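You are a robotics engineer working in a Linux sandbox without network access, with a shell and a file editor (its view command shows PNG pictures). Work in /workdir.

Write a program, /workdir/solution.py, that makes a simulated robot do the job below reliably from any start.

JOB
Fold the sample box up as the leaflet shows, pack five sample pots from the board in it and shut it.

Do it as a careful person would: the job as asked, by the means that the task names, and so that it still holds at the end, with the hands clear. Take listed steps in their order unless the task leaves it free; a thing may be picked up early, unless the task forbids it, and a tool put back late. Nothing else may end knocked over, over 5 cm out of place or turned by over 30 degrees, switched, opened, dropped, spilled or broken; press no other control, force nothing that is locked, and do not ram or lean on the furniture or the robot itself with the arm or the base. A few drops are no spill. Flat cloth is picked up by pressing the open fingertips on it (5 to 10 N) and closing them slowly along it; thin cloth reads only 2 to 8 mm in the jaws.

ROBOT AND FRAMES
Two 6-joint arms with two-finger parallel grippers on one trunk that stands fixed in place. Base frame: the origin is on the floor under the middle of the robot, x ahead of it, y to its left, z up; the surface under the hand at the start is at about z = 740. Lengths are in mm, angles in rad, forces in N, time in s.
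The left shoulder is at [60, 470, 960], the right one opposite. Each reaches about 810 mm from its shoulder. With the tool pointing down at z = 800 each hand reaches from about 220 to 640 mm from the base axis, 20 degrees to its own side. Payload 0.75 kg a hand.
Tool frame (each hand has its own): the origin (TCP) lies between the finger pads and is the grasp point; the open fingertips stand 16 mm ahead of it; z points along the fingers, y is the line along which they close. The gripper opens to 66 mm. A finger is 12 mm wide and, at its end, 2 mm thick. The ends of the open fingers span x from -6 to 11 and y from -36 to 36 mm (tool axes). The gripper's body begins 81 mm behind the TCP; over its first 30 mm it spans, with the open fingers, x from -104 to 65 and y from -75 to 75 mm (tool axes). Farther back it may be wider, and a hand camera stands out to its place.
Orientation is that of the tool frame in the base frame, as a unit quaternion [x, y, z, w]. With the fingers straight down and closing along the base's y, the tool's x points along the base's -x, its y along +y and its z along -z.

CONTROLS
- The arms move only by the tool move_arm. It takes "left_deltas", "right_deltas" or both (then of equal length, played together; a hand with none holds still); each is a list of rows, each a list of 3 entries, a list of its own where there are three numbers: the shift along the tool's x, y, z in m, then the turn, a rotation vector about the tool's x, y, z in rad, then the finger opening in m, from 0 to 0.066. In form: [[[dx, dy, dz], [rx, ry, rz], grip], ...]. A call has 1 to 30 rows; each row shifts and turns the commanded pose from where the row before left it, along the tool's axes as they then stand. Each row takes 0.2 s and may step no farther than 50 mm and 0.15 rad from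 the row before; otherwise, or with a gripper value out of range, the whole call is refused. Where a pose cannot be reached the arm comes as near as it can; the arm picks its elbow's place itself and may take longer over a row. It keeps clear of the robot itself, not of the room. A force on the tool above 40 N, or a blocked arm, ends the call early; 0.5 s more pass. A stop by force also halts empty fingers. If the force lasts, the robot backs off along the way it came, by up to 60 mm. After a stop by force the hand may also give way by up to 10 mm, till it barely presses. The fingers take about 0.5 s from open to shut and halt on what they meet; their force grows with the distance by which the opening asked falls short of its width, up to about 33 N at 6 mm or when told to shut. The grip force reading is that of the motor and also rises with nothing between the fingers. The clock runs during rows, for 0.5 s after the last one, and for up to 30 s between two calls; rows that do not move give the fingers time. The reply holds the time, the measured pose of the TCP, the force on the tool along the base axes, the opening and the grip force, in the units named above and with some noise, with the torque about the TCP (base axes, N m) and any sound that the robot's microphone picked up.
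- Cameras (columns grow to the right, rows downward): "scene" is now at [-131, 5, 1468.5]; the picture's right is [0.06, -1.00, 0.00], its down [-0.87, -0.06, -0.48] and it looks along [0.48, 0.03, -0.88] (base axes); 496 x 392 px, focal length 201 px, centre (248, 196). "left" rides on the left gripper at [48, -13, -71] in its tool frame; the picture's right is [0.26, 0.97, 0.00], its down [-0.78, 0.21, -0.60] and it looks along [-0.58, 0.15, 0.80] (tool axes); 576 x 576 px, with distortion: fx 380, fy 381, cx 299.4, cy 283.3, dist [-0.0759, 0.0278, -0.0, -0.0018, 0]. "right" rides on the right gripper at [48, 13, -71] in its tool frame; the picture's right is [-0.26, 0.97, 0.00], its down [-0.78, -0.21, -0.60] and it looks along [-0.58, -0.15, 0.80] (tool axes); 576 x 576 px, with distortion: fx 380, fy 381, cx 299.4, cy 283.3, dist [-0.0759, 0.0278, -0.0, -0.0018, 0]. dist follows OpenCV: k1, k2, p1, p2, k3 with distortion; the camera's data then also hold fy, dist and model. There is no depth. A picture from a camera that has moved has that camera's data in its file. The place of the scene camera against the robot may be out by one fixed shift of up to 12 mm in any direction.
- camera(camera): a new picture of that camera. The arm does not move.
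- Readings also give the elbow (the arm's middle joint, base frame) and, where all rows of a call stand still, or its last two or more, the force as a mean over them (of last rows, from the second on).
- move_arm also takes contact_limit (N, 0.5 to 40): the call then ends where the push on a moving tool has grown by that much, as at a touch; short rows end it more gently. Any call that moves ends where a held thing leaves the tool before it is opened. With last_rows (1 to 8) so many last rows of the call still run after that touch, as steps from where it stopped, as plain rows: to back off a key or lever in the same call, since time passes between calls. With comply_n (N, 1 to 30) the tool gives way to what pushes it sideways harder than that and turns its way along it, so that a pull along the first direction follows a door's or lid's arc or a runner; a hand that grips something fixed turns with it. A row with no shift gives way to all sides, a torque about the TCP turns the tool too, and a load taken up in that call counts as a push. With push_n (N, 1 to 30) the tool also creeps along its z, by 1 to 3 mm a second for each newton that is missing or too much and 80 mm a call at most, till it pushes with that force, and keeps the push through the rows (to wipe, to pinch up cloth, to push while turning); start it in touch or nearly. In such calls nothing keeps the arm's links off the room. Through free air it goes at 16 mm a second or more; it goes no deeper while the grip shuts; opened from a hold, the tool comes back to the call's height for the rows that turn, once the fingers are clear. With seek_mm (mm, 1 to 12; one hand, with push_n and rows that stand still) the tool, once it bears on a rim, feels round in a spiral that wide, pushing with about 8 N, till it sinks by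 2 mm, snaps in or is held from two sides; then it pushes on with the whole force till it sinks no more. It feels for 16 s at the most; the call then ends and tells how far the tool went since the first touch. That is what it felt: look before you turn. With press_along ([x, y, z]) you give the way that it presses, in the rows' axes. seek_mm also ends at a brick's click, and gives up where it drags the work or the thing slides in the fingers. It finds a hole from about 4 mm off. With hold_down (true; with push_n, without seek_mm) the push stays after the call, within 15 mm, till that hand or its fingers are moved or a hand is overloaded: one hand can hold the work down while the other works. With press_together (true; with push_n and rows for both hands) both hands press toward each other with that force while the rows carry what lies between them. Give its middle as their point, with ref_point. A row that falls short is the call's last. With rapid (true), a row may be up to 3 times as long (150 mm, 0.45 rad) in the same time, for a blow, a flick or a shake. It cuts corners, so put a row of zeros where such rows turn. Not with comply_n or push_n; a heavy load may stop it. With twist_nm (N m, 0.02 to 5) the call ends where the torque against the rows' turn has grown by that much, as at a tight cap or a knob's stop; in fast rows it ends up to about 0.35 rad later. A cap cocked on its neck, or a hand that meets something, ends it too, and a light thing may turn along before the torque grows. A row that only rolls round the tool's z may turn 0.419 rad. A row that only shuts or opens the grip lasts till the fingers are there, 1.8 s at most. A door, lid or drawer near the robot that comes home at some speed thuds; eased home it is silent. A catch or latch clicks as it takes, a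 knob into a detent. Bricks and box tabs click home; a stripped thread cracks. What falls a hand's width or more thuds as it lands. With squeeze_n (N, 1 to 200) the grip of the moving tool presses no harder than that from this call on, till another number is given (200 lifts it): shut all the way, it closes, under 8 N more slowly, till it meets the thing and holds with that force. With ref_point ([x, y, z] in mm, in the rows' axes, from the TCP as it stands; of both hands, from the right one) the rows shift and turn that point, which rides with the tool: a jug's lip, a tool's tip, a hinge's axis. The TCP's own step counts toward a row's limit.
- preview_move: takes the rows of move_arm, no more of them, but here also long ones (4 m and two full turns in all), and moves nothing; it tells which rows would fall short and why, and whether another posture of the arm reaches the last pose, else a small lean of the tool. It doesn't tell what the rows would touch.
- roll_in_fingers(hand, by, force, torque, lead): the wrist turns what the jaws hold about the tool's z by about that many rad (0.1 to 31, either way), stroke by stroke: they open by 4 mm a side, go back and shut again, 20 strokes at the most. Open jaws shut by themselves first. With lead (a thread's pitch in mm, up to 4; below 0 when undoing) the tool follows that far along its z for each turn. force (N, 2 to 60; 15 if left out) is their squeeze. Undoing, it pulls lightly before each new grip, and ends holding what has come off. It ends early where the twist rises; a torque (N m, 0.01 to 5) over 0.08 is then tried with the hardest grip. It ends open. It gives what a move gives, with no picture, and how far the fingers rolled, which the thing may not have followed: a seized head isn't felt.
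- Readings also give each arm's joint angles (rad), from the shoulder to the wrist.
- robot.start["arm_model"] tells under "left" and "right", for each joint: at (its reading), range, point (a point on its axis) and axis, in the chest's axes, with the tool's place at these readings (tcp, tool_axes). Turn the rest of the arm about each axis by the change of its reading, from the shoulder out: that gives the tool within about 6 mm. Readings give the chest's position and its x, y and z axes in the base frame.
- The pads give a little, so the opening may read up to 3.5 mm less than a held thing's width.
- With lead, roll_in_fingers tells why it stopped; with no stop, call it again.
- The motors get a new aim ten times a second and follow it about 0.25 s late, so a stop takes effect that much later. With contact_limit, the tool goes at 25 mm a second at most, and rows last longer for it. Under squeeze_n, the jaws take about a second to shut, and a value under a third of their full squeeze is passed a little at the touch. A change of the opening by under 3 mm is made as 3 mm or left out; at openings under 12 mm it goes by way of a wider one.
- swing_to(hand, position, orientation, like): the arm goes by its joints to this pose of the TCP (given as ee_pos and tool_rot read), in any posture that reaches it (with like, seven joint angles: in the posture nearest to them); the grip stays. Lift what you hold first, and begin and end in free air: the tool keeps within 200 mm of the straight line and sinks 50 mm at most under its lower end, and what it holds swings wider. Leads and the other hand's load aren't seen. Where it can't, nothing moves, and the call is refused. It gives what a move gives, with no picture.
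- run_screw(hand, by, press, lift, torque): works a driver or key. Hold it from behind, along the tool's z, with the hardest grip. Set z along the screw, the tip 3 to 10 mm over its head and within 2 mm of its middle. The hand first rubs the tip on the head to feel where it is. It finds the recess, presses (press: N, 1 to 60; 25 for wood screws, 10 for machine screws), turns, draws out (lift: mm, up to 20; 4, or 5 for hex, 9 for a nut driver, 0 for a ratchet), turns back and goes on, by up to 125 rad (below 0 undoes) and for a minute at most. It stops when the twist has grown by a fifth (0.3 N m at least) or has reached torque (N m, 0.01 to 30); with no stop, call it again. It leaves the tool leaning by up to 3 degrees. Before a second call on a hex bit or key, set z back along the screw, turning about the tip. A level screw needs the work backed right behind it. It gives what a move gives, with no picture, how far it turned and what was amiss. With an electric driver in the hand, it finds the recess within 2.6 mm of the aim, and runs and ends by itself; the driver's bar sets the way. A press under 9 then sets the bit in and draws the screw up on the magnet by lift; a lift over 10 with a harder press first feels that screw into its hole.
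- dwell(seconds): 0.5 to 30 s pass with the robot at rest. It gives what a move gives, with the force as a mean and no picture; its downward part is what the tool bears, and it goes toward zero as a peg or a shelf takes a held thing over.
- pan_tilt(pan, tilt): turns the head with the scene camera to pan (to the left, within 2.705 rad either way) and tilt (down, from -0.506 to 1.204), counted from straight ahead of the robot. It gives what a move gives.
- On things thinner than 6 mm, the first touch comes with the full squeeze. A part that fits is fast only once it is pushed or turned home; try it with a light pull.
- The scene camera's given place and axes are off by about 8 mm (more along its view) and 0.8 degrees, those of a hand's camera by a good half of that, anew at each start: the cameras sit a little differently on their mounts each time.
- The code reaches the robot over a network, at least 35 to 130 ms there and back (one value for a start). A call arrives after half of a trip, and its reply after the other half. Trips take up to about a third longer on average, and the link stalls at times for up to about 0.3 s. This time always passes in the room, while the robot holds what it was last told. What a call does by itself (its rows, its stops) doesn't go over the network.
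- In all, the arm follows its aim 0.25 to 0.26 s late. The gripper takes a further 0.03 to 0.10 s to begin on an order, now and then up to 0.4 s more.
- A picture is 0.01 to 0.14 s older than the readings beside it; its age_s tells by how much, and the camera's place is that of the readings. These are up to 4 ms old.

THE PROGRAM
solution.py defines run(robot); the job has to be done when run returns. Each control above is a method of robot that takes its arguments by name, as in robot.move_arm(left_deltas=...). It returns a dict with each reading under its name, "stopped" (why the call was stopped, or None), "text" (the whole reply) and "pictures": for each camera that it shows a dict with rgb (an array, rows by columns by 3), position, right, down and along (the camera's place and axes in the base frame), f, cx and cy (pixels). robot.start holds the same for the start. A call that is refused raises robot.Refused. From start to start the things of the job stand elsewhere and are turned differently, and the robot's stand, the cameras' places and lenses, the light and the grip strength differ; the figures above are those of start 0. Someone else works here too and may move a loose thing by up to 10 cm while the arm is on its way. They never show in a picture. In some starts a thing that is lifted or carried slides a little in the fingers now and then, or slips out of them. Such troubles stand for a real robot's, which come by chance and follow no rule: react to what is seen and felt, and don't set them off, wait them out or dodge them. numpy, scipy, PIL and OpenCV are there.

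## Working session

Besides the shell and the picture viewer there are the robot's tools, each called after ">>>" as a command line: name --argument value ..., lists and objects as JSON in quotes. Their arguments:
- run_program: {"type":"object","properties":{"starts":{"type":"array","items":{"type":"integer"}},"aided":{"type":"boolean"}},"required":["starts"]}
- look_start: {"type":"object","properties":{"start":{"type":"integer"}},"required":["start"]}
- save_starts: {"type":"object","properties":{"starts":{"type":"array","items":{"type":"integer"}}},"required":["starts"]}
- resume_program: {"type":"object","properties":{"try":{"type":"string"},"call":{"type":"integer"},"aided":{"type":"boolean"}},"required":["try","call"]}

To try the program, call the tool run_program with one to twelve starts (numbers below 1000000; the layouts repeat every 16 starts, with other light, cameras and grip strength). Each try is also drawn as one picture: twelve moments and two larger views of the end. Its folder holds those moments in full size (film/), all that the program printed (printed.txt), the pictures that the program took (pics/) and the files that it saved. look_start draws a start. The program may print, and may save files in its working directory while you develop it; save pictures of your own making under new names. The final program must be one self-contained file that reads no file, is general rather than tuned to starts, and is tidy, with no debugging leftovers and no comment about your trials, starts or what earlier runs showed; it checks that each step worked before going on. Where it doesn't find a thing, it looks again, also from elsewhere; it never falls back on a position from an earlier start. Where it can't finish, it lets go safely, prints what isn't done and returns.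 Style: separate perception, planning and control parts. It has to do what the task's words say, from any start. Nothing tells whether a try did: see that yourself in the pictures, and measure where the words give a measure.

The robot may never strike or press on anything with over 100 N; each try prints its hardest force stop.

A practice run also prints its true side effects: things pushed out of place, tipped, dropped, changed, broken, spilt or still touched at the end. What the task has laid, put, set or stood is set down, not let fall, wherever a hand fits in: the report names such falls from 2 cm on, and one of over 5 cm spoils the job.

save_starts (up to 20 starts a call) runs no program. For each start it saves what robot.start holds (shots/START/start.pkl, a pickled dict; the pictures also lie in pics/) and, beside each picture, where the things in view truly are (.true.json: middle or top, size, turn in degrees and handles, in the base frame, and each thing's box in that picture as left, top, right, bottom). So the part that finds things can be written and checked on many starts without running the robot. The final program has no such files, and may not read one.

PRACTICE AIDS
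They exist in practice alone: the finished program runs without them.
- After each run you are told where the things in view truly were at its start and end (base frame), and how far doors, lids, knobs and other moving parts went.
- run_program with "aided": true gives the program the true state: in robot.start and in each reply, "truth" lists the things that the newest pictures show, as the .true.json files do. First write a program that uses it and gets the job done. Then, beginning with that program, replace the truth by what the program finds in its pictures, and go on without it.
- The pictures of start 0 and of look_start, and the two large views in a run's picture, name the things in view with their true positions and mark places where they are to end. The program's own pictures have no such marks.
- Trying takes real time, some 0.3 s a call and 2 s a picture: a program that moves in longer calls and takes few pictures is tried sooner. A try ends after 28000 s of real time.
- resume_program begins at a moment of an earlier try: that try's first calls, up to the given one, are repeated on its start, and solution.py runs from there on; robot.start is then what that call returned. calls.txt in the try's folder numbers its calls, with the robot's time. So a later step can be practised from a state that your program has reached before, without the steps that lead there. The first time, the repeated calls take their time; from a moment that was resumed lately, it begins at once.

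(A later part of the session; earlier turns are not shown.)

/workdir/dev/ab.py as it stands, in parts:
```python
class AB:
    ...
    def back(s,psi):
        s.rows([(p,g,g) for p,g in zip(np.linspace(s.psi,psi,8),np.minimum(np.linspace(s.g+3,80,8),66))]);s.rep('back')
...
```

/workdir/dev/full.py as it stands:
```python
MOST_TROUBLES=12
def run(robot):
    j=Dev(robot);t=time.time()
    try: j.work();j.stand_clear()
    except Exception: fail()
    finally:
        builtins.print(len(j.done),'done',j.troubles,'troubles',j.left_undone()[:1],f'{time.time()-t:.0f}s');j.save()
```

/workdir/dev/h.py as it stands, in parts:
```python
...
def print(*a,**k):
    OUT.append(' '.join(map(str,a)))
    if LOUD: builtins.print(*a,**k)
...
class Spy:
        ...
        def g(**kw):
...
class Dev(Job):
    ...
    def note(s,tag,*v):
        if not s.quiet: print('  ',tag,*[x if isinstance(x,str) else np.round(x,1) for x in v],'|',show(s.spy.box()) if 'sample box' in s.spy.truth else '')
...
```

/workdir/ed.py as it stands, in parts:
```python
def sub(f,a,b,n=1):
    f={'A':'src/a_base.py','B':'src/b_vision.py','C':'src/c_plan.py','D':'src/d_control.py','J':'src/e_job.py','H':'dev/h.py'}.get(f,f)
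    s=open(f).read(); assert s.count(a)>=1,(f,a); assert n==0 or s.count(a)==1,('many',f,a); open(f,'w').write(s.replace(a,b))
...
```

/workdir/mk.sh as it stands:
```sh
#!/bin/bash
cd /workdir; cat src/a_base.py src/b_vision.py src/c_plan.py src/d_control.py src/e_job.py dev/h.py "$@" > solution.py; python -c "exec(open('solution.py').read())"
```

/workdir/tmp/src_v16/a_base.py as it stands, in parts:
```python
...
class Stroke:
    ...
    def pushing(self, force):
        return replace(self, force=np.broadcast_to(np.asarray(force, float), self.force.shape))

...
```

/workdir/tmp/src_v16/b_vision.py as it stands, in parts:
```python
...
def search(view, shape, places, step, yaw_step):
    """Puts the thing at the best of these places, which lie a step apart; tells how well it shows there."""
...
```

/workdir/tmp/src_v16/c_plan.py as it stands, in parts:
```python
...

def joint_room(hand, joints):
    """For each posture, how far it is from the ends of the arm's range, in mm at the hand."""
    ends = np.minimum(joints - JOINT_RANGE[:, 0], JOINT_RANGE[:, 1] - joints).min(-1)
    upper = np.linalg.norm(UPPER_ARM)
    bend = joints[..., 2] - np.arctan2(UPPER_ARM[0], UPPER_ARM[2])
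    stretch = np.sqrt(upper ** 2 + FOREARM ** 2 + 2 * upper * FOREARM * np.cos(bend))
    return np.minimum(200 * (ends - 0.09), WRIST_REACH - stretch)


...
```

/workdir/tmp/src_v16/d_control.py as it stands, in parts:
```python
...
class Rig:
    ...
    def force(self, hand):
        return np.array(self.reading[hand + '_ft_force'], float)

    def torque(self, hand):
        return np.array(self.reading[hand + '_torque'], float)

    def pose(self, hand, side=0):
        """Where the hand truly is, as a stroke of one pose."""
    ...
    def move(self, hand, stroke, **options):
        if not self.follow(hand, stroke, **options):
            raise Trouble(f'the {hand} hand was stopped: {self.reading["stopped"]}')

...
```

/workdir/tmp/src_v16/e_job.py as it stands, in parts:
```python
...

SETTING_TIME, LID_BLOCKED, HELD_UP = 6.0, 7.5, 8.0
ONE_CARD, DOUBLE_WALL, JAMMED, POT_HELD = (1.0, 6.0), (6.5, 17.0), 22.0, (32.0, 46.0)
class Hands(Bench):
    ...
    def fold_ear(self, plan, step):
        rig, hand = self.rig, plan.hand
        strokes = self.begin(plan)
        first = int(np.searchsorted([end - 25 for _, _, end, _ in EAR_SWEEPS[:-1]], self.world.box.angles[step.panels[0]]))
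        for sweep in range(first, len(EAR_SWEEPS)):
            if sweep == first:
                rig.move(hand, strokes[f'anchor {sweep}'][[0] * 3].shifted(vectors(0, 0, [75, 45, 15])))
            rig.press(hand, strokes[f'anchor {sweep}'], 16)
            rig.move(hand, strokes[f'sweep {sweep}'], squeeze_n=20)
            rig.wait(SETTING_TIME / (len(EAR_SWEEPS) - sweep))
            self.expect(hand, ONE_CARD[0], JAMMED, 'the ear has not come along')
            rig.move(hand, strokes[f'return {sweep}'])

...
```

```bash
cd /workdir; cat > tmp/e.py <<'EOF'
from ed import *
import re
sub('D','''    def torque(self, hand):
        return np.array(self.reading[hand + '_torque'], float)

''','')
sub('C','def joint_room(hand, joints):','def joint_room(joints):')
for f in ('src/c_plan.py','src/d_control.py'):
    s=open(f).read();s=re.sub(r"joint_room\((hand|'left'), ",'joint_room(',s);open(f,'w').write(s)
sub('J','''            rig.move(hand, strokes[f'return {sweep}'])''','''            back, excess = strokes[f'return {sweep}'], np.clip(rig.force(hand)[2] - HARD_PUSH, 0, 10)
            self.note('excess', rig.force(hand)[2])
            rig.move(hand, back.pushing(back.force + excess * Z))''')
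sub('J','SETTING_TIME, LID_BLOCKED, HELD_UP = 6.0, 7.5, 8.0','SETTING_TIME, LID_BLOCKED, HARD_PUSH, HELD_UP = 6.0, 7.5, 18.0, 8.0')
EOF
python -c "exec(open('tmp/e.py').read())"; grep -n "joint_room" src/*.py | cut -c1-120; python - <<'EOF'
import re,glob,numpy as np
# force at the end of ear sweeps: a move ending with a shut gap at table level, followed by a dwell
F=[]
for d in glob.glob('runs/110_*'):
    L=open(d+'/log.txt').read().split('\n')
    for a,b in zip(L,L[1:]):
        m=re.search(r'move_arm . \[(.*?)\] F\[(.*?)\] g([\d.]+)',a)
        if m and 'dwell' in b and float(m[3])<4 and float(m[1].split()[2])<763: F.append(float(m[2].split()[2]))
print(len(F),np.percentile(F,[1,10,25,50,75,90,99]))
EOF
python final.py
```

```text
src/c_plan.py:10:def joint_room(joints):
src/c_plan.py:92:    reachable = np.flatnonzero(joint_room(joints) > 5)
src/c_plan.py:478:    spare = np.minimum(joint_room(joints), AMPLE)
src/c_plan.py:517:        spare = min(joint_room(joints).min(), box_room, AMPLE, *-3 * TABLE.distance(path.tip[path.tip[
src/c_plan.py:653:        spare = np.where(np.ptp(joints[..., 3:], axis=1).max(-1) < 3.6, joint_room(joints).min(-1), -4
src/c_plan.py:718:        spare = np.where(np.abs(np.diff(joints, axis=0, prepend=joints[:1])).max(-1) < 0.6, joint_room
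src/c_plan.py:823:    spare = np.where(np.ptp(joints, axis=0).max(-1) < 1, joint_room(joints).min(0), -1)
src/d_control.py:60:        return joint_room(solve_arm(hand, stroke.tcp - self.calibration[hand].shift, stroke.rot)) > 
142 [ 6.41  8.    9.   11.   27.   29.   33.59]
2658 lines; long: 9
```

>>> run_program --starts '[64,65,66,67,68,69,70,71,72,73,74,75]'

```text
start 64: the program ran to its end; ended at 1602 s after 677 calls; force stops 1, the hardest at 40 N; side effects: none; picture: runs/111_start64/film.png
truly, at the start (base frame, mm): sample box middle [409.0, 206.0, 741.0], turned -19.0 degrees; sample pot middle [424.0, -297.0, 761.0], turned -157.0 degrees; sample box inside top [409.0, 208.0, 743.0], turned -19.0 degrees; sample pot middle [445.0, -215.0, 761.0], turned 169.0 degrees; sample pot middle [357.0, -236.0, 761.0], turned -174.0 degrees; sample pot middle [467.0, -133.0, 761.0], turned 135.0 degrees; sample pot middle [378.0, -154.0, 761.0], turned 152.0 degrees; board middle [406.0, -205.0, 744.0], turned 165.0 degrees; sample box inner wall middle [360.0, 60.0, 741.0], turned to -0.0 degrees (shut 90.0, open 0.0); sample box wall top middle [369.0, 86.0, 741.0], turned to -0.0 degrees (shut 90.0, open 0.0); sample box left front ear middle [258.0, 151.0, 741.0], turned to -0.0 degrees (shut 90.0, open 0.0); sample box front wall middle [377.0, 112.0, 741.0], turned to -0.0 degrees (shut 90.0, open 0.0); sample box left side middle [289.0, 246.0, 741.0], turned to 0.0 degrees (shut 90.0, open 0.0); sample box right front ear middle [497.0, 71.0, 741.0], turned to -0.0 degrees (shut 90.0, open 0.0); sample box right side middle [529.0, 166.0, 741.0], turned to 0.0 degrees (shut 90.0, open 0.0); sample box left back ear middle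 [321.0, 339.0, 741.0], turned to 0.0 degrees (shut 90.0, open 0.0)
truly, at the end (base frame, mm): sample box middle [393.0, 64.0, 741.0], turned -40.0 degrees; board middle [406.0, -205.0, 744.0], turned 165.0 degrees
truly, parts that move: sample box inner wall turns from 90 (shut) to 0 (open) degrees: -0 at the start, -0.8 to 109.8 on the way, 95.9 at the end; sample box wall top turns from 90 (shut) to 0 (open) degrees: -0 at the start, -0 to 97.9 on the way, 83.2 at the end; sample box left front ear turns from 90 (shut) to 0 (open) degrees: -0 at the start, -16.4 to 149.4 on the way, 89.6 at the end; sample box front wall turns from 90 (shut) to 0 (open) degrees: -0 at the start, -0.1 to 91.1 on the way, 89.4 at the end; sample box left side turns from 90 (shut) to 0 (open) degrees: 0 at the start, 0 to 143.6 on the way, 89.3 at the end; sample box right front ear turns from 90 (shut) to 0 (open) degrees: -0 at the start, -16.2 to 147.8 on the way, 89.6 at the end; sample box right side turns from 90 (shut) to 0 (open) degrees: 0 at the start, 0 to 143.6 on the way, 89.3 at the end; sample box left back ear turns from 90 (shut) to 0 (open) degrees: 0 at the start, -16.7 to 139.7 on the way, 89.4 at the end

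start 65: the program ran to its end; ended at 1525 s after 646 calls; force stops 0; side effects: none; picture: runs/111_start65/film.png
truly, at the start (base frame, mm): sample box middle [315.0, 135.0, 741.0], turned -98.0 degrees; sample pot middle [314.0, -292.0, 761.0], turned -177.0 degrees; sample box inside top [316.0, 135.0, 743.0], turned -98.0 degrees; sample pot middle [412.0, -152.0, 761.0], turned 115.0 degrees; sample pot middle [322.0, -141.0, 761.0], turned 132.0 degrees; sample pot middle [363.0, -222.0, 761.0], turned 149.0 degrees; sample pot middle [273.0, -211.0, 761.0], turned 166.0 degrees; sample box right back ear middle [395.0, -3.0, 741.0], turned to 0.0 degrees (shut 90.0, open 0.0); sample box right side middle [297.0, 10.0, 741.0], turned to 0.0 degrees (shut 90.0, open 0.0); sample box back wall middle [413.0, 122.0, 741.0], turned to -0.0 degrees (shut 90.0, open 0.0); board middle [330.0, -199.0, 744.0], turned 145.0 degrees; sample box right lid wing middle [492.0, -6.0, 741.0], turned to 0.0 degrees (shut 90.0, open 0.0); sample box lid middle [505.0, 109.0, 741.0], turned to 0.0 degrees (shut 90.0, open 0.0); sample box front wall middle [217.0, 149.0, 741.0], turned to -0.0 degrees (shut 90.0, open 0.0); sample box left back ear middle [429.0, 247.0, 741.0], turned to 0.0 degrees (shut 90.0, open 0.0); sample box left side middle [332.0, 260.0, 741.0], turned to 0.0 degrees (shut 90.0, open 0.0)
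truly, at the end (base frame, mm): sample box middle [323.0, 134.0, 741.0], turned -27.0 degrees; board middle [331.0, -200.0, 744.0], turned 145.0 degrees
truly, parts that move: sample box right back ear turns from 90 (shut) to 0 (open) degrees: 0 at the start, -14.9 to 142.3 on the way, 89.4 at the end; sample box right side turns from 90 (shut) to 0 (open) degrees: 0 at the start, 0 to 143.1 on the way, 89.6 at the end; sample box back wall turns from 90 (shut) to 0 (open) degrees: -0 at the start, -0.2 to 90.6 on the way, 87.4 at the end; sample box right lid wing turns from 90 (shut) to 0 (open) degrees: 0 at the start, 0 to 169.6 on the way, 99.8 at the end; sample box lid turns from 90 (shut) to 0 (open) degrees: 0 at the start, -0.1 to 92.6 on the way, 92.6 at the end; sample box front wall turns from 90 (shut) to 0 (open) degrees: -0 at the start, -0.4 to 90.8 on the way, 89.5 at the end; sample box left back ear turns from 90 (shut) to 0 (open) degrees: 0 at the start, -21.4 to 143.4 on the way, 89.4 at the end; sample box left side turns from 90 (shut) to 0 (open) degrees: 0 at the start, 0 to 145.5 on the way, 89.3 at the end

start 66: the program ran to its end; ended at 1676 s after 716 calls; force stops 2, the hardest at 40 N; side effects: none; picture: runs/111_start66/film.png
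truly, at the start (base frame, mm): sample box middle [295.0, 114.0, 741.0], turned -119.0 degrees; sample pot middle [453.0, -335.0, 761.0], turned -144.0 degrees; sample box inside top [297.0, 113.0, 743.0], turned -119.0 degrees; sample pot middle [458.0, -165.0, 761.0], turned 148.0 degrees; sample pot middle [374.0, -290.0, 761.0], turned -161.0 degrees; sample pot middle [455.0, -250.0, 761.0], turned -178.0 degrees; sample pot middle [377.0, -205.0, 761.0], turned 165.0 degrees; sample box back wall middle [381.0, 65.0, 741.0], turned to -0.0 degrees (shut 90.0, open 0.0); sample box right back ear middle [319.0, -44.0, 741.0], turned to 0.0 degrees (shut 90.0, open 0.0); sample box lid middle [463.0, 19.0, 741.0], turned to 0.0 degrees (shut 90.0, open 0.0); sample box right side middle [233.0, 4.0, 741.0], turned to 0.0 degrees (shut 90.0, open 0.0); sample box right lid wing middle [408.0, -83.0, 741.0], turned to 0.0 degrees (shut 90.0, open 0.0); sample box left back ear middle [442.0, 175.0, 741.0], turned to 0.0 degrees (shut 90.0, open 0.0); sample box left side middle [357.0, 223.0, 741.0], turned to 0.0 degrees (shut 90.0, open 0.0); sample box front wall middle [209.0, 162.0, 741.0], turned to -0.0 degrees (shut 90.0, open 0.0); sample box left lid wing middle [522.0, 118.0, 741.0], turned to 0.0 degrees (shut 90.0, open 0.0)
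truly, at the end (base frame, mm): work light switch middle [200.0, -823.0, 1104.0], turned to -10.0 degrees (shut -10.0, open 10.0); board middle [416.0, -249.0, 744.0], turned 178.0 degrees; work light swivel middle [200.0, -850.0, 1198.0], turned to -70.0 degrees (shut -90.0, open 90.0); box leaflet middle [566.0, 495.0, 873.0], turned -96.0 degrees
truly, parts that move: sample box back wall turns from 90 (shut) to 0 (open) degrees: -0 at the start, -0.5 to 90.5 on the way, 87.4 at the end; sample box right back ear turns from 90 (shut) to 0 (open) degrees: 0 at the start, -14.6 to 142.1 on the way, 89.4 at the end; sample box lid turns from 90 (shut) to 0 (open) degrees: 0 at the start, -0.1 to 92 on the way, 92 at the end; sample box right side turns from 90 (shut) to 0 (open) degrees: 0 at the start, 0 to 143 on the way, 89.4 at the end; sample box right lid wing turns from 90 (shut) to 0 (open) degrees: 0 at the start, 0 to 171.7 on the way, 91.5 at the end; sample box left back ear turns from 90 (shut) to 0 (open) degrees: 0 at the start, -24.2 to 150 on the way, 89.4 at the end; sample box left side turns from 90 (shut) to 0 (open) degrees: 0 at the start, 0 to 146.6 on the way, 90.3 at the end; sample box front wall turns from 90 (shut) to 0 (open) degrees: -0 at the start, -0.2 to 90.8 on the way, 89.4 at the end

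start 67: the program ran to its end; ended at 1519 s after 619 calls; force stops 0; side effects: none; picture: runs/111_start67/film.png
truly, at the start (base frame, mm): sample box middle [341.0, 211.0, 741.0], turned -88.0 degrees; sample pot middle [330.0, -129.0, 761.0], turned 37.0 degrees; sample box inside top [342.0, 211.0, 743.0], turned -88.0 degrees; sample pot middle [283.0, -58.0, 761.0], turned 71.0 degrees; sample pot middle [373.0, -50.0, 761.0], turned 54.0 degrees; sample pot middle [377.0, -200.0, 761.0], turned 3.0 degrees; sample pot middle [420.0, -121.0, 761.0], turned 20.0 degrees; sample box right side middle [344.0, 85.0, 741.0], turned to 0.0 degrees (shut 90.0, open 0.0); sample box right front ear middle [244.0, 82.0, 741.0], turned to -0.0 degrees (shut 90.0, open 0.0); sample box right back ear middle [442.0, 88.0, 741.0], turned to 0.0 degrees (shut 90.0, open 0.0); sample box front wall middle [242.0, 208.0, 741.0], turned to -0.0 degrees (shut 90.0, open 0.0); sample box back wall middle [439.0, 214.0, 741.0], turned to -0.0 degrees (shut 90.0, open 0.0); sample box right lid wing middle [539.0, 101.0, 741.0], turned to 0.0 degrees (shut 90.0, open 0.0); sample box left side middle [337.0, 337.0, 741.0], turned to 0.0 degrees (shut 90.0, open 0.0); board middle [363.0, -107.0, 744.0], turned 33.0 degrees; sample box lid middle [533.0, 217.0, 741.0], turned to 0.0 degrees (shut 90.0, open 0.0)
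truly, at the end (base frame, mm): sample box inside top [482.0, 85.0, 743.0], turned 31.0 degrees
truly, parts that move: sample box right side turns from 90 (shut) to 0 (open) degrees: 0 at the start, 0 to 143 on the way, 89.3 at the end; sample box right front ear turns from 90 (shut) to 0 (open) degrees: -0 at the start, -14.4 to 134.3 on the way, 89.6 at the end; sample box right back ear turns from 90 (shut) to 0 (open) degrees: 0 at the start, -14.6 to 141.5 on the way, 89.4 at the end; sample box front wall turns from 90 (shut) to 0 (open) degrees: -0 at the start, -0.1 to 90.6 on the way, 89.4 at the end; sample box back wall turns from 90 (shut) to 0 (open) degrees: -0 at the start, -0.8 to 90.6 on the way, 87.5 at the end; sample box right lid wing turns from 90 (shut) to 0 (open) degrees: 0 at the start, 0 to 171.2 on the way, 100.9 at the end; sample box left side turns from 90 (shut) to 0 (open) degrees: 0 at the start, 0 to 148.1 on the way, 89.3 at the end; sample box lid turns from 90 (shut) to 0 (open) degrees: 0 at the start, -0.4 to 92.9 on the way, 92.9 at the end

start 68: the program ran to its end; ended at 1642 s after 660 calls; force stops 0; side effects: none; picture: runs/111_start68/film.png
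truly, at the start (base frame, mm): sample box middle [350.0, 170.0, 741.0], turned -4.0 degrees; sample pot middle [398.0, -191.0, 761.0], turned 113.0 degrees; sample box inside top [350.0, 171.0, 743.0], turned -4.0 degrees; sample pot middle [347.0, -258.0, 761.0], turned 147.0 degrees; sample pot middle [295.0, -326.0, 761.0], turned -179.0 degrees; sample pot middle [257.0, -244.0, 761.0], turned 164.0 degrees; sample pot middle [309.0, -176.0, 761.0], turned 130.0 degrees; sample box inner wall middle [339.0, 16.0, 741.0], turned to -0.0 degrees (shut 90.0, open 0.0); sample box wall top middle [341.0, 43.0, 741.0], turned to -0.0 degrees (shut 90.0, open 0.0); sample box front wall middle [343.0, 71.0, 741.0], turned to -0.0 degrees (shut 90.0, open 0.0); board middle [315.0, -234.0, 744.0], turned 143.0 degrees; sample box left front ear middle [217.0, 80.0, 741.0], turned to -0.0 degrees (shut 90.0, open 0.0); sample box left side middle [224.0, 179.0, 741.0], turned to 0.0 degrees (shut 90.0, open 0.0); sample box right front ear middle [468.0, 61.0, 741.0], turned to -0.0 degrees (shut 90.0, open 0.0); sample box right side middle [476.0, 160.0, 741.0], turned to 0.0 degrees (shut 90.0, open 0.0); sample box back wall middle [358.0, 268.0, 741.0], turned to -0.0 degrees (shut 90.0, open 0.0)
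truly, at the end (base frame, mm): sample box inside top [328.0, 107.0, 743.0], turned -40.0 degrees; board middle [315.0, -234.0, 744.0], turned 143.0 degrees
truly, parts that move: sample box inner wall turns from 90 (shut) to 0 (open) degrees: -0 at the start, -0.2 to 108.7 on the way, 96.6 at the end; sample box wall top turns from 90 (shut) to 0 (open) degrees: -0 at the start, -0 to 97.8 on the way, 82.4 at the end; sample box front wall turns from 90 (shut) to 0 (open) degrees: -0 at the start, -0.1 to 90.8 on the way, 89.5 at the end; sample box left front ear turns from 90 (shut) to 0 (open) degrees: -0 at the start, -16.9 to 145 on the way, 89.6 at the end; sample box left side turns from 90 (shut) to 0 (open) degrees: 0 at the start, 0 to 143.8 on the way, 89.3 at the end; sample box right front ear turns from 90 (shut) to 0 (open) degrees: -0 at the start, -17.3 to 143.3 on the way, 89.6 at the end; sample box right side turns from 90 (shut) to 0 (open) degrees: 0 at the start, 0 to 144 on the way, 89.4 at the end; sample box back wall turns from 90 (shut) to 0 (open) degrees: -0 at the start, -0.8 to 90.6 on the way, 89.9 at the end

start 69: the program ran to its end; ended at 3538 s after 1268 calls; force stops 18, the hardest at 47 N; side effects: none; picture: runs/111_start69/film.png
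truly, at the start (base frame, mm): sample box middle [301.0, 221.0, 741.0], turned 27.0 degrees; sample pot middle [240.0, -67.0, 761.0], turned 65.0 degrees; sample box inside top [300.0, 222.0, 743.0], turned 27.0 degrees; sample pot middle [318.0, -219.0, 761.0], turned -3.0 degrees; sample pot middle [370.0, -144.0, 761.0], turned 14.0 degrees; sample pot middle [331.0, -69.0, 761.0], turned 48.0 degrees; sample pot middle [279.0, -143.0, 761.0], turned 31.0 degrees; sample box front wall middle [345.0, 133.0, 741.0], turned to -0.0 degrees (shut 90.0, open 0.0); sample box wall top middle [358.0, 108.0, 741.0], turned to -0.0 degrees (shut 90.0, open 0.0); sample box right front ear middle [458.0, 189.0, 741.0], turned to -0.0 degrees (shut 90.0, open 0.0); sample box right side middle [413.0, 278.0, 741.0], turned to 0.0 degrees (shut 90.0, open 0.0); sample box inner wall middle [370.0, 84.0, 741.0], turned to -0.0 degrees (shut 90.0, open 0.0); board middle [315.0, -125.0, 744.0], turned 27.0 degrees; sample box back wall middle [256.0, 309.0, 741.0], turned to -0.0 degrees (shut 90.0, open 0.0); sample box left front ear middle [234.0, 75.0, 741.0], turned to -0.0 degrees (shut 90.0, open 0.0); sample box right back ear middle [368.0, 366.0, 741.0], turned to 0.0 degrees (shut 90.0, open 0.0)
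truly, at the end (base frame, mm): sample box middle [393.0, 171.0, 742.0], turned -141.0 degrees; sample pot middle [240.0, -67.0, 761.0], turned 65.0 degrees; sample box inside top [394.0, 170.0, 743.0], turned -141.0 degrees; sample pot middle [318.0, -219.0, 761.0], turned -3.0 degrees; sample pot middle [370.0, -144.0, 761.0], turned 14.0 degrees; sample pot middle [331.0, -69.0, 761.0], turned 48.0 degrees; sample pot middle [279.0, -143.0, 761.0], turned 31.0 degrees; sample box wall top middle [327.0, 252.0, 784.0], turned to 33.8 degrees (shut 90.0, open 0.0)
truly, parts that move: sample box front wall turns from 90 (shut) to 0 (open) degrees: -0 at the start, -0.1 to 91.6 on the way, 52.4 at the end; sample box wall top turns from 90 (shut) to 0 (open) degrees: -0 at the start, -0 to 60.5 on the way, 33.8 at the end; sample box right front ear turns from 90 (shut) to 0 (open) degrees: -0 at the start, -19.2 to 147 on the way, 86.4 at the end; sample box right side turns from 90 (shut) to 0 (open) degrees: 0 at the start, 0 to 144.8 on the way, 85.9 at the end; sample box inner wall turns from 90 (shut) to 0 (open) degrees: -0 at the start, -0.2 to 121 on the way, 73 at the end; sample box back wall turns from 90 (shut) to 0 (open) degrees: -0 at the start, -0.5 to 0.5 on the way, -0 at the end; sample box left front ear turns from 90 (shut) to 0 (open) degrees: -0 at the start, -9.8 to 142.4 on the way, 84.9 at the end; sample box right back ear turns from 90 (shut) to 0 (open) degrees: 0 at the start, -19.5 to 144.7 on the way, 84.5 at the end
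Giving up: the tabs have not clicked. Not done: front wall, left lid wing, right lid wing, lid flap, back wall, pots, lid.

start 70: the program ran to its end; ended at 1497 s after 626 calls; force stops 0; side effects: none; picture: runs/111_start70/film.png
truly, at the start (base frame, mm): sample box middle [370.0, 232.0, 741.0], turned -65.0 degrees; sample pot middle [491.0, -49.0, 761.0], turned -165.0 degrees; sample box inside top [371.0, 233.0, 743.0], turned -65.0 degrees; sample pot middle [404.0, -22.0, 761.0], turned 178.0 degrees; sample pot middle [506.0, -132.0, 761.0], turned -131.0 degrees; sample pot middle [420.0, -105.0, 761.0], turned -148.0 degrees; sample pot middle [475.0, 35.0, 761.0], turned 161.0 degrees; sample box right side middle [424.0, 118.0, 741.0], turned to 0.0 degrees (shut 90.0, open 0.0); sample box front wall middle [280.0, 190.0, 741.0], turned to -0.0 degrees (shut 90.0, open 0.0); sample box right front ear middle [333.0, 76.0, 741.0], turned to -0.0 degrees (shut 90.0, open 0.0); sample box wall top middle [255.0, 178.0, 741.0], turned to -0.0 degrees (shut 90.0, open 0.0); sample box right back ear middle [512.0, 161.0, 741.0], turned to 0.0 degrees (shut 90.0, open 0.0); sample box back wall middle [459.0, 275.0, 741.0], turned to -0.0 degrees (shut 90.0, open 0.0); sample box inner wall middle [230.0, 167.0, 741.0], turned to -0.0 degrees (shut 90.0, open 0.0); board middle [451.0, -56.0, 744.0], turned -169.0 degrees; sample box left side middle [316.0, 346.0, 741.0], turned to 0.0 degrees (shut 90.0, open 0.0)
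truly, at the end (base frame, mm): sample box middle [326.0, 154.0, 741.0], turned -1.0 degrees; work light swivel middle [300.0, -700.0, 1198.0], turned to -70.0 degrees (shut -90.0, open 90.0); work light head middle [301.0, -700.0, 1293.0], turned to 35.0 degrees (shut -45.0, open 45.0)
truly, parts that move: sample box right side turns from 90 (shut) to 0 (open) degrees: 0 at the start, 0 to 141.7 on the way, 89.5 at the end; sample box front wall turns from 90 (shut) to 0 (open) degrees: -0 at the start, -0.3 to 90.8 on the way, 89.5 at the end; sample box right front ear turns from 90 (shut) to 0 (open) degrees: -0 at the start, -11.6 to 138.3 on the way, 89.6 at the end; sample box wall top turns from 90 (shut) to 0 (open) degrees: -0 at the start, -0 to 98.1 on the way, 82.5 at the end; sample box right back ear turns from 90 (shut) to 0 (open) degrees: 0 at the start, -11.9 to 145 on the way, 89.6 at the end; sample box back wall turns from 90 (shut) to 0 (open) degrees: -0 at the start, -0.9 to 90.6 on the way, 90 at the end; sample box inner wall turns from 90 (shut) to 0 (open) degrees: -0 at the start, -1.2 to 109.8 on the way, 96.6 at the end; sample box left side turns from 90 (shut) to 0 (open) degrees: 0 at the start, 0 to 146.8 on the way, 89.2 at the end

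start 71: the program ran to its end; ended at 1385 s after 577 calls; force stops 0; side effects: none; picture: runs/111_start71/film.png
truly, at the start (base frame, mm): sample box middle [404.0, 277.0, 741.0], turned -96.0 degrees; sample pot middle [378.0, 3.0, 761.0], turned -148.0 degrees; sample box inside top [405.0, 277.0, 743.0], turned -96.0 degrees; sample pot middle [453.0, -127.0, 761.0], turned -97.0 degrees; sample pot middle [453.0, -37.0, 761.0], turned -114.0 degrees; sample pot middle [528.0, -77.0, 761.0], turned -80.0 degrees; sample pot middle [378.0, -87.0, 761.0], turned -131.0 degrees; sample box back wall middle [502.0, 266.0, 741.0], turned to -0.0 degrees (shut 90.0, open 0.0); sample box left side middle [418.0, 402.0, 741.0], turned to 0.0 degrees (shut 90.0, open 0.0); sample box left back ear middle [515.0, 391.0, 741.0], turned to 0.0 degrees (shut 90.0, open 0.0); sample box front wall middle [305.0, 288.0, 741.0], turned to -0.0 degrees (shut 90.0, open 0.0); board middle [434.0, -72.0, 744.0], turned -118.0 degrees; sample box left front ear middle [318.0, 413.0, 741.0], turned to -0.0 degrees (shut 90.0, open 0.0); sample box lid middle [595.0, 255.0, 741.0], turned to -0.0 degrees (shut 90.0, open 0.0); sample box left lid wing middle [611.0, 370.0, 741.0], turned to 0.0 degrees (shut 90.0, open 0.0); sample box wall top middle [278.0, 291.0, 741.0], turned to -0.0 degrees (shut 90.0, open 0.0)
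truly, at the end (base frame, mm): 
truly, parts that move: sample box back wall turns from 90 (shut) to 0 (open) degrees: -0 at the start, -0.7 to 90.5 on the way, 87.4 at the end; sample box left side turns from 90 (shut) to 0 (open) degrees: 0 at the start, 0 to 144.5 on the way, 89.5 at the end; sample box left back ear turns from 90 (shut) to 0 (open) degrees: 0 at the start, -18.8 to 145.1 on the way, 89.4 at the end; sample box front wall turns from 90 (shut) to 0 (open) degrees: -0 at the start, -0.1 to 90.8 on the way, 89.5 at the end; sample box left front ear turns from 90 (shut) to 0 (open) degrees: -0 at the start, -18.5 to 139.1 on the way, 89.6 at the end; sample box lid turns from 90 (shut) to 0 (open) degrees: -0 at the start, -0 to 92.4 on the way, 92.4 at the end; sample box left lid wing turns from 90 (shut) to 0 (open) degrees: 0 at the start, 0 to 169.5 on the way, 99.8 at the end; sample box wall top turns from 90 (shut) to 0 (open) degrees: -0 at the start, -0 to 98.3 on the way, 82 at the end

start 72: the program ran to its end; ended at 1596 s after 652 calls; force stops 0; side effects: none; picture: runs/111_start72/film.png
truly, at the start (base frame, mm): sample box middle [294.0, 197.0, 741.0], turned -63.0 degrees; sample pot middle [339.0, -145.0, 761.0], turned -89.0 degrees; sample box inside top [296.0, 197.0, 743.0], turned -63.0 degrees; sample pot middle [490.0, -148.0, 761.0], turned -38.0 degrees; sample pot middle [417.0, -192.0, 761.0], turned -72.0 degrees; sample pot middle [412.0, -101.0, 761.0], turned -55.0 degrees; sample pot middle [485.0, -57.0, 761.0], turned -21.0 degrees; sample box right side middle [351.0, 84.0, 741.0], turned to 0.0 degrees (shut 90.0, open 0.0); sample box right front ear middle [261.0,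 39.0, 741.0], turned to -0.0 degrees (shut 90.0, open 0.0); sample box right back ear middle [439.0, 128.0, 741.0], turned to 0.0 degrees (shut 90.0, open 0.0); sample box front wall middle [206.0, 153.0, 741.0], turned to -0.0 degrees (shut 90.0, open 0.0); sample box back wall middle [383.0, 241.0, 741.0], turned to -0.0 degrees (shut 90.0, open 0.0); sample box right lid wing middle [521.0, 181.0, 741.0], turned to 0.0 degrees (shut 90.0, open 0.0); sample box lid middle [466.0, 283.0, 741.0], turned to -0.0 degrees (shut 90.0, open 0.0); sample box left side middle [238.0, 310.0, 741.0], turned to 0.0 degrees (shut 90.0, open 0.0); board middle [433.0, -136.0, 744.0], turned -59.0 degrees
truly, at the end (base frame, mm): sample box inside top [356.0, 110.0, 743.0], turned -36.0 degrees
truly, parts that move: sample box right side turns from 90 (shut) to 0 (open) degrees: 0 at the start, 0 to 144.1 on the way, 89.3 at the end; sample box right front ear turns from 90 (shut) to 0 (open) degrees: -0 at the start, -17.6 to 139 on the way, 89.6 at the end; sample box right back ear turns from 90 (shut) to 0 (open) degrees: 0 at the start, -17.9 to 141.6 on the way, 89.4 at the end; sample box front wall turns from 90 (shut) to 0 (open) degrees: -0 at the start, -0.1 to 91.3 on the way, 89.4 at the end; sample box back wall turns from 90 (shut) to 0 (open) degrees: -0 at the start, -0.8 to 90.6 on the way, 87.5 at the end; sample box right lid wing turns from 90 (shut) to 0 (open) degrees: 0 at the start, 0 to 170.2 on the way, 99.9 at the end; sample box lid turns from 90 (shut) to 0 (open) degrees: -0 at the start, -0.1 to 92.9 on the way, 92.9 at the end; sample box left side turns from 90 (shut) to 0 (open) degrees: 0 at the start, 0 to 143.8 on the way, 89.5 at the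 end

start 73: the program ran to its end; ended at 1627 s after 693 calls; force stops 0; side effects: none; picture: runs/111_start73/film.png
truly, at the start (base frame, mm): sample box middle [344.0, 172.0, 741.0], turned -68.0 degrees; sample pot middle [455.0, -207.0, 761.0], turned -122.0 degrees; sample box inside top [346.0, 172.0, 743.0], turned -68.0 degrees; sample pot middle [426.0, -127.0, 761.0], turned -156.0 degrees; sample pot middle [397.0, -47.0, 761.0], turned 170.0 degrees; sample pot middle [336.0, -115.0, 761.0], turned -173.0 degrees; sample pot middle [365.0, -194.0, 761.0], turned -139.0 degrees; board middle [388.0, -141.0, 744.0], turned -160.0 degrees; sample box right front ear middle [298.0, 18.0, 741.0], turned to -0.0 degrees (shut 90.0, open 0.0); sample box front wall middle [253.0, 135.0, 741.0], turned to -0.0 degrees (shut 90.0, open 0.0); sample box wall top middle [227.0, 125.0, 741.0], turned to -0.0 degrees (shut 90.0, open 0.0); sample box right side middle [391.0, 55.0, 741.0], turned to 0.0 degrees (shut 90.0, open 0.0); sample box inner wall middle [201.0, 115.0, 741.0], turned to -0.0 degrees (shut 90.0, open 0.0); sample box left front ear middle [205.0, 252.0, 741.0], turned to -0.0 degrees (shut 90.0, open 0.0); sample box right back ear middle [482.0, 91.0, 741.0], turned to 0.0 degrees (shut 90.0, open 0.0); sample box back wall middle [436.0, 208.0, 741.0], turned to -0.0 degrees (shut 90.0, open 0.0)
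truly, at the end (base frame, mm): sample box inside top [336.0, 127.0, 743.0], turned -40.0 degrees
truly, parts that move: sample box right front ear turns from 90 (shut) to 0 (open) degrees: -0 at the start, -22.6 to 135.5 on the way, 89.6 at the end; sample box front wall turns from 90 (shut) to 0 (open) degrees: -0 at the start, -0.4 to 90.8 on the way, 89.5 at the end; sample box wall top turns from 90 (shut) to 0 (open) degrees: -0 at the start, -0 to 98.1 on the way, 80.3 at the end; sample box right side turns from 90 (shut) to 0 (open) degrees: 0 at the start, 0 to 146.1 on the way, 89.3 at the end; sample box inner wall turns from 90 (shut) to 0 (open) degrees: -0 at the start, -2.2 to 109.6 on the way, 98.8 at the end; sample box left front ear turns from 90 (shut) to 0 (open) degrees: -0 at the start, -27.8 to 142.6 on the way, 89.9 at the end; sample box right back ear turns from 90 (shut) to 0 (open) degrees: 0 at the start, -23 to 148.2 on the way, 89.6 at the end; sample box back wall turns from 90 (shut) to 0 (open) degrees: -0 at the start, -0.9 to 90.5 on the way, 89.8 at the end

start 74: the program ran to its end; ended at 1564 s after 664 calls; force stops 0; side effects: none; picture: runs/111_start74/film.png
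truly, at the start (base frame, mm): sample box middle [326.0, 103.0, 741.0], turned -29.0 degrees; sample pot middle [381.0, -243.0, 761.0], turned -70.0 degrees; sample box inside top [327.0, 104.0, 743.0], turned -29.0 degrees; sample pot middle [444.0, -106.0, 761.0], turned -19.0 degrees; sample pot middle [373.0, -153.0, 761.0], turned -53.0 degrees; sample pot middle [302.0, -199.0, 761.0], turned -87.0 degrees; sample pot middle [452.0, -196.0, 761.0], turned -36.0 degrees; board middle [395.0, -186.0, 744.0], turned -57.0 degrees; sample box front wall middle [277.0, 16.0, 741.0], turned to -0.0 degrees (shut 90.0, open 0.0); sample box wall top middle [264.0, -8.0, 741.0], turned to -0.0 degrees (shut 90.0, open 0.0); sample box inner wall middle [250.0, -32.0, 741.0], turned to -0.0 degrees (shut 90.0, open 0.0); sample box left side middle [216.0, 164.0, 741.0], turned to 0.0 degrees (shut 90.0, open 0.0); sample box left front ear middle [167.0, 77.0, 741.0], turned to -0.0 degrees (shut 90.0, open 0.0); sample box back wall middle [374.0, 189.0, 741.0], turned to -0.0 degrees (shut 90.0, open 0.0); sample box right side middle [436.0, 41.0, 741.0], turned to 0.0 degrees (shut 90.0, open 0.0); sample box right front ear middle [387.0, -46.0, 741.0], turned to -0.0 degrees (shut 90.0, open 0.0)
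truly, at the end (base frame, mm): sample box middle [333.0, 85.0, 741.0], turned -32.0 degrees; board middle [395.0, -186.0, 744.0], turned -57.0 degrees
truly, parts that move: sample box front wall turns from 90 (shut) to 0 (open) degrees: -0 at the start, -0.1 to 90.7 on the way, 89.4 at the end; sample box wall top turns from 90 (shut) to 0 (open) degrees: -0 at the start, -0 to 98 on the way, 83.1 at the end; sample box inner wall turns from 90 (shut) to 0 (open) degrees: -0 at the start, -0.2 to 109.3 on the way, 96 at the end; sample box left side turns from 90 (shut) to 0 (open) degrees: 0 at the start, 0 to 142.9 on the way, 89.2 at the end; sample box left front ear turns from 90 (shut) to 0 (open) degrees: -0 at the start, -14.3 to 133.3 on the way, 89.6 at the end; sample box back wall turns from 90 (shut) to 0 (open) degrees: -0 at the start, -0.9 to 90.6 on the way, 90.2 at the end; sample box right side turns from 90 (shut) to 0 (open) degrees: 0 at the start, 0 to 144.5 on the way, 89.2 at the end; sample box right front ear turns from 90 (shut) to 0 (open) degrees: -0 at the start, -18.4 to 150.1 on the way, 89.6 at the end

start 75: the program ran to its end; ended at 1693 s after 702 calls; force stops 0; side effects: none; picture: runs/111_start75/film.png
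truly, at the start (base frame, mm): sample box middle [327.0, 128.0, 741.0], turned -80.0 degrees; sample pot middle [309.0, -106.0, 761.0], turned 85.0 degrees; sample box inside top [329.0, 129.0, 743.0], turned -80.0 degrees; sample pot middle [311.0, -197.0, 761.0], turned 68.0 degrees; sample pot middle [235.0, -159.0, 761.0], turned 102.0 degrees; sample pot middle [387.0, -235.0, 761.0], turned 34.0 degrees; sample pot middle [385.0, -144.0, 761.0], turned 51.0 degrees; sample box right side middle [349.0, 4.0, 741.0], turned to 0.0 degrees (shut 90.0, open 0.0); sample box back wall middle [424.0, 146.0, 741.0], turned to -0.0 degrees (shut 90.0, open 0.0); sample box front wall middle [230.0, 111.0, 741.0], turned to -0.0 degrees (shut 90.0, open 0.0); sample box right back ear middle [446.0, 22.0, 741.0], turned to 0.0 degrees (shut 90.0, open 0.0); sample box right front ear middle [251.0, -13.0, 741.0], turned to -0.0 degrees (shut 90.0, open 0.0); board middle [329.0, -161.0, 744.0], turned 64.0 degrees; sample box left side middle [305.0, 253.0, 741.0], turned to 0.0 degrees (shut 90.0, open 0.0); sample box left back ear middle [401.0, 270.0, 741.0], turned to 0.0 degrees (shut 90.0, open 0.0); sample box left front ear middle [206.0, 235.0, 741.0], turned to -0.0 degrees (shut 90.0, open 0.0)
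truly, at the end (base frame, mm): sample box middle [323.0, 128.0, 741.0], turned -2.0 degrees; box leaflet middle [562.0, 531.0, 873.0], turned -85.0 degrees; board middle [329.0, -161.0, 744.0], turned 64.0 degrees
truly, parts that move: sample box right side turns from 90 (shut) to 0 (open) degrees: 0 at the start, 0 to 143.3 on the way, 89.4 at the end; sample box back wall turns from 90 (shut) to 0 (open) degrees: -0 at the start, -0.7 to 90.6 on the way, 87.3 at the end; sample box front wall turns from 90 (shut) to 0 (open) degrees: -0 at the start, -0.1 to 90.5 on the way, 89.5 at the end; sample box right back ear turns from 90 (shut) to 0 (open) degrees: 0 at the start, -15.4 to 147.3 on the way, 89.4 at the end; sample box right front ear turns from 90 (shut) to 0 (open) degrees: -0 at the start, -15 to 132.5 on the way, 89.6 at the end; sample box left side turns from 90 (shut) to 0 (open) degrees: 0 at the start, 0 to 144.9 on the way, 89.6 at the end; sample box left back ear turns from 90 (shut) to 0 (open) degrees: 0 at the start, -19.8 to 144.6 on the way, 89.4 at the end; sample box left front ear turns from 90 (shut) to 0 (open) degrees: -0 at the start, -19.5 to 141.4 on the way, 89.6 at the end
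```

```bash
cd /workdir; cp solution.py tmp/final_v17.py; cp -r src tmp/src_v17; ls runs/111_start64 runs/111_start64/film; ls runs/111_start64/pics | tail -8; head -5 runs/111_start69/calls.txt; grep -n -i "stop" runs/111_start69/calls.txt | cut -c1-170 | head -30
```

```text
runs/111_start64:
calls.txt
film
film.png
pics
printed.txt
solution.py

runs/111_start64/film:
00_0s.png
01_55s.png
02_111s.png
03_192s.png
04_290s.png
05_450s.png
06_620s.png
07_809s.png
08_958s.png
09_1146s.png
10_1314s.png
11_1602s.png
706_scene.json
706_scene.png
710_right.json
710_right.png
714_left.json
714_left.png
730_left.json
730_left.png
1 0.8 s swing_to
2 4.6 s move_arm
3 5.4 s swing_to
4 8.1 s move_arm
5 9.1 s dwell
```

```bash
cd /workdir; cat > tmp/ends.py <<'EOF'
import sys,glob,cv2,numpy as np,os
tiles=[]
for d in sorted(glob.glob(f'runs/{sys.argv[1]}_*')):
    pics=sorted(glob.glob(d+'/pics/*.png'),key=lambda p:int(os.path.basename(p).split('_')[0]))
    sc=[i for i,p in enumerate(pics) if 'scene' in p][-1]
    pair=[cv2.resize(cv2.imread(pics[i])[40:-40,40:-40],(260,260),interpolation=cv2.INTER_AREA) for i in (sc-1,-1)]
    t=np.hstack(pair);cv2.putText(t,d.split('start')[1],(4,20),0,.7,(0,0,255),2);tiles.append(t)
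while len(tiles)%3: tiles.append(0*tiles[0])
cv2.imwrite('tmp/a.png',np.vstack([np.hstack(tiles[i:i+3]) for i in range(0,len(tiles),3)]))
EOF
python tmp/ends.py 111; ls runs/111_start69/pics/*.png | xargs -n1 basename | sort -n | tr '\n' ' ' | sed 's/_left.png/l/g;s/_right.png/r/g;s/_scene.png/s/g'
```

```text
000l 000r 000s 007s 011l 016l 020l 025l 032r 039r 043r 047r 051s 056l 089l 093s 098l 106l 110l 141l 145l 167l 173l 194l 198l 220l 225l 229l 232l 238l 259l 264l 269l 273l 279l 282s 286l 297r 301r 308r 316r 355r 360r 363r 367r 371s 375r 382r 389r 405r 409r 413r 417r 420r 423s 427r 435r 438s 441r 445r 449r 457l 462l 469l 476l 486l 493l 523l 527l 530l 534s 538l 545l 552l 568l 572l 575l 578s 582l 589l 596l 612l 616l 619l 626l 656l 660l 663l 671l 686l 690l 693l 697s 701l 709l 715l 729l 734l 738l 741s 745l 752l 759l 768l 775l 792l 796l 799l 806l 822l 826l 829l 836l 852l 856l 859l 866l 881l 885l 888l 892s 896l 903l 910l 939l 944l 947l 950s 957l 972l 976l 979l 982s 986l 993l 1000l 1015l 1019l 1022l 1025s 1032l 1047l 1051l 1054l 1057s 1061l 1068l 1074l 1088l 1092l 1095l 1098s 1102l 1109l 1116l 1131l 1135l 1138l 1141s 1145l 1152l 1159l 1174l 1178l 1181l 1184s 1190l 1204l 1208l 1211l 1214s 1220l 1234l 1238l 1241l 1244s 1248l 1255l 1262l 1277l 1281l 1284l 1287s 1291l 1298l 1305l 
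```

View /workdir/tmp/a.png

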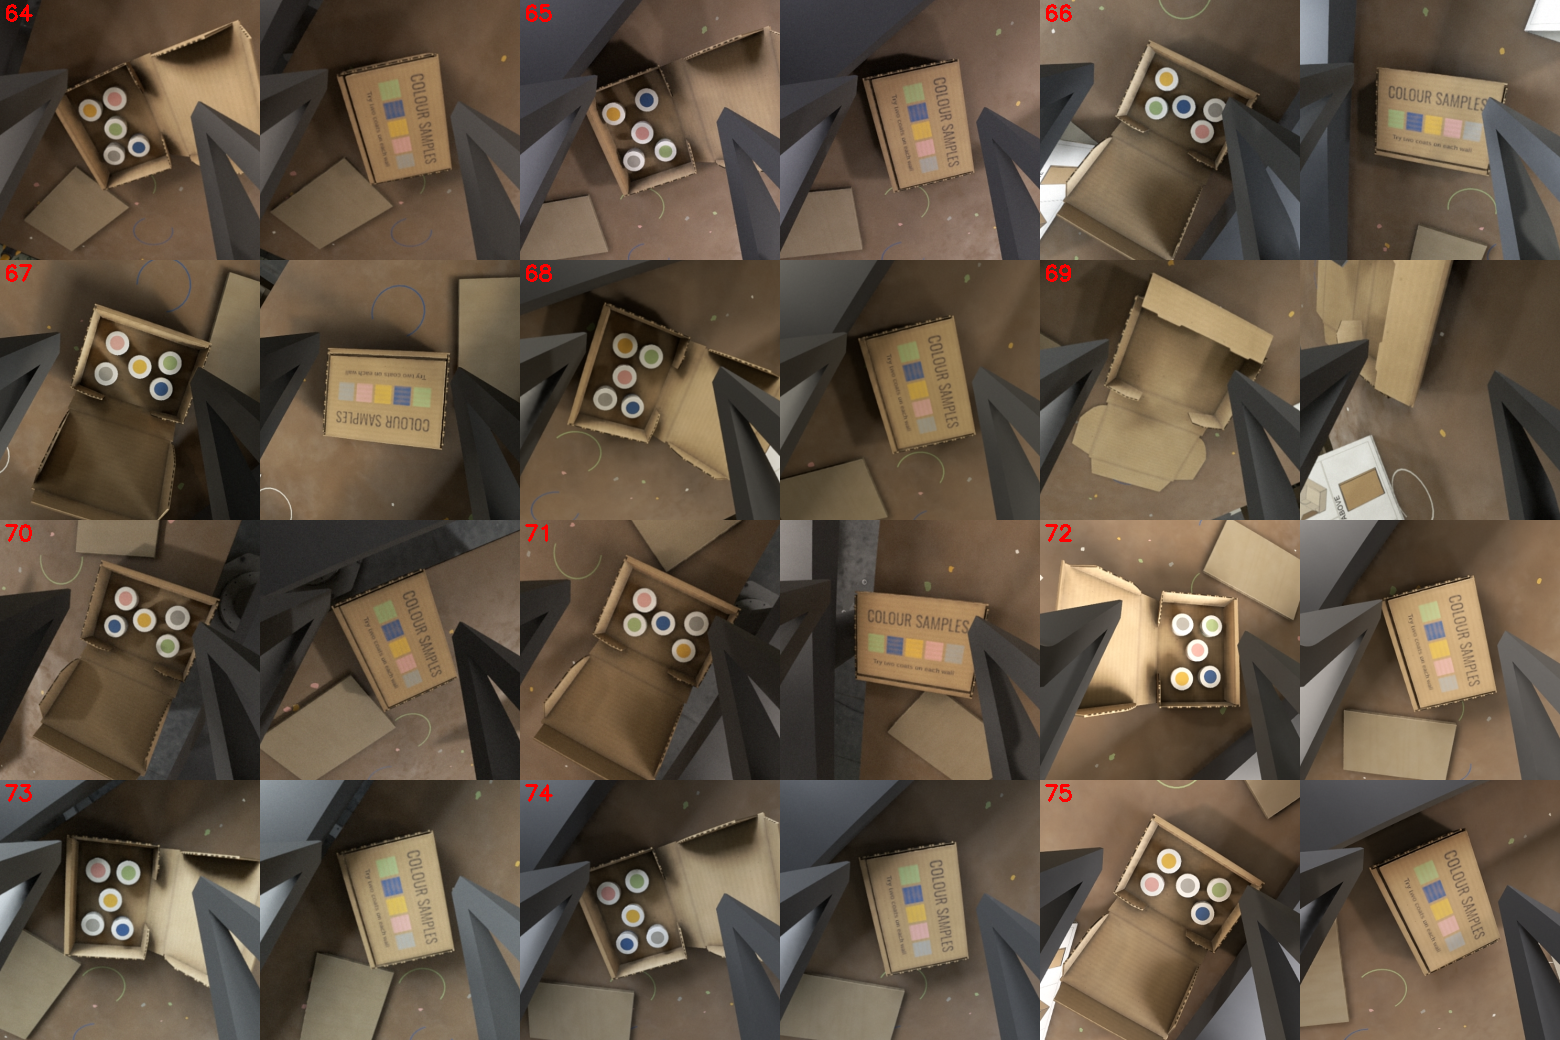

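```bash
cd /workdir; sed -n 470,530p runs/111_start69/calls.txt | awk '{printf "%s:%s:%s ", $1,$2,substr($4,1,4)}'; echo; python - <<'EOF'
import cv2,numpy as np
d='runs/111_start69/pics/'
n=['476_left','486_left','493_left','523_left','527_left','530_left']
t=[cv2.resize(cv2.imread(d+k+'.png'),(480,480),interpolation=cv2.INTER_AREA) for k in n]
cv2.imwrite('tmp/a.png',np.vstack([np.hstack(t[:3]),np.hstack(t[3:])]))
EOF
./mk.sh dev/full.py; grep -h -A22 "^== before front wall" runs/110_start53/out.txt | cut -c1-140
```

```text
470:1214.1:dwel 471:1214.2:came 472:1221.2:move 473:1224.0:move 474:1225.0:dwel 475:1225.1:came 476:1227.3:move 477:1228.4:dwel 478:1228.5:came 479:1252.6:move 480:1253.6:dwel 481:1253.7:came 482:1262.8:move 483:1263.6:swin 484:1264.7:dwel 485:1264.7:came 486:1266.2:move 487:1267.8:move 488:1270.0:move 489:1272.8:move 490:1275.7:move 491:1276.7:dwel 492:1276.8:came 493:1283.4:move 494:1284.2:swin 495:1290.6:move 496:1294.1:move 497:1294.9:swin 498:1296.0:dwel 499:1296.0:came 500:1297.3:move 501:1298.7:move 502:1299.7:move 503:1301.6:move 504:1307.9:move 505:1312.4:move 506:1315.4:move 507:1316.2:swin 508:1319.1:move 509:1319.9:swin 510:1326.3:move 511:1329.9:move 512:1335.4:move 513:1336.5:dwel 514:1336.6:came 515:1343.8:move 516:1347.0:move 517:1348.0:dwel 518:1348.1:came 519:1350.9:move 520:1352.0:dwel 521:1352.0:came 522:1376.9:move 523:1377.9:dwel 524:1378.0:came 525:1386.1:move 526:1386.9:swin 527:1388.0:dwel 528:1388.1:came 529:1389.6:move 530:1391.1:move 
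== before front wall call 273 t 670 444,92,-147 RS:86
   seat 1.0 | 445,94,-147 
   rock 1.7 -10.2 -453.0 28.6 | 445,94,-147 LFE:104
   rock 0.4 -9.4 -453.0 26.6 | 445,94,-147 WT:7
   rock 0.9 -7.8 -453.0 27.6 | 445,94,-147 FW:2 WT:34 IW:17
   stood | 446,94,-147 RS:83 RFE:86 FW:71 WT:25 IW:10 LFE:87
   the inner wall 2.4 | 446,94,-146 RFE:82 FW:38 WT:3 IW:1
   the inner wall 2.2 | 446,94,-146 FW:39 WT:86 IW:6
   rolled | 449,93,-148 RS:91 RFE:92 FW:91 WT:98 IW:48 LS:91 LFE:92
   the inner wall 8.3 | 449,93,-148 RS:88 RFE:90 WT:71 IW:109 LS:88 LFE:90
   sheared 9.4 | 448,93,-148 WT:78 IW:102
   SOUND 313 ['heard: click, click'] ['heard']
   sheared 9.4 | 448,93,-147 WT:82 IW:99
   sheared 9.4 | 447,94,-147 
   fit 323 l 54 0.88 [ 1.8 -0.1  0.2] WT:+9 IW:-10
   seen 88.4 86.7 | 446,94,-147 IW:97
== front wall call 323 t 814 446,94,-147 
   station [ 612.8  153.9 -286.8] | 446,94,-147 
   fit 330 l 0 0.91 [ 0.5 -1.2  0. ] WT:+6 IW:-9
   the wall is no 1.9 | 446,93,-147 
   fit 338 l 54 0.82 [ 2.4  3.2 -0.3] WT:+6 IW:-7
   fit 343 l 0 0.54 [ 0.5  4.  -2.5] WT:+6 IW:-8
   fit 343 l 40 0.58 [-0.1 -3.  -0.7] WT:+9 IW:-6
```

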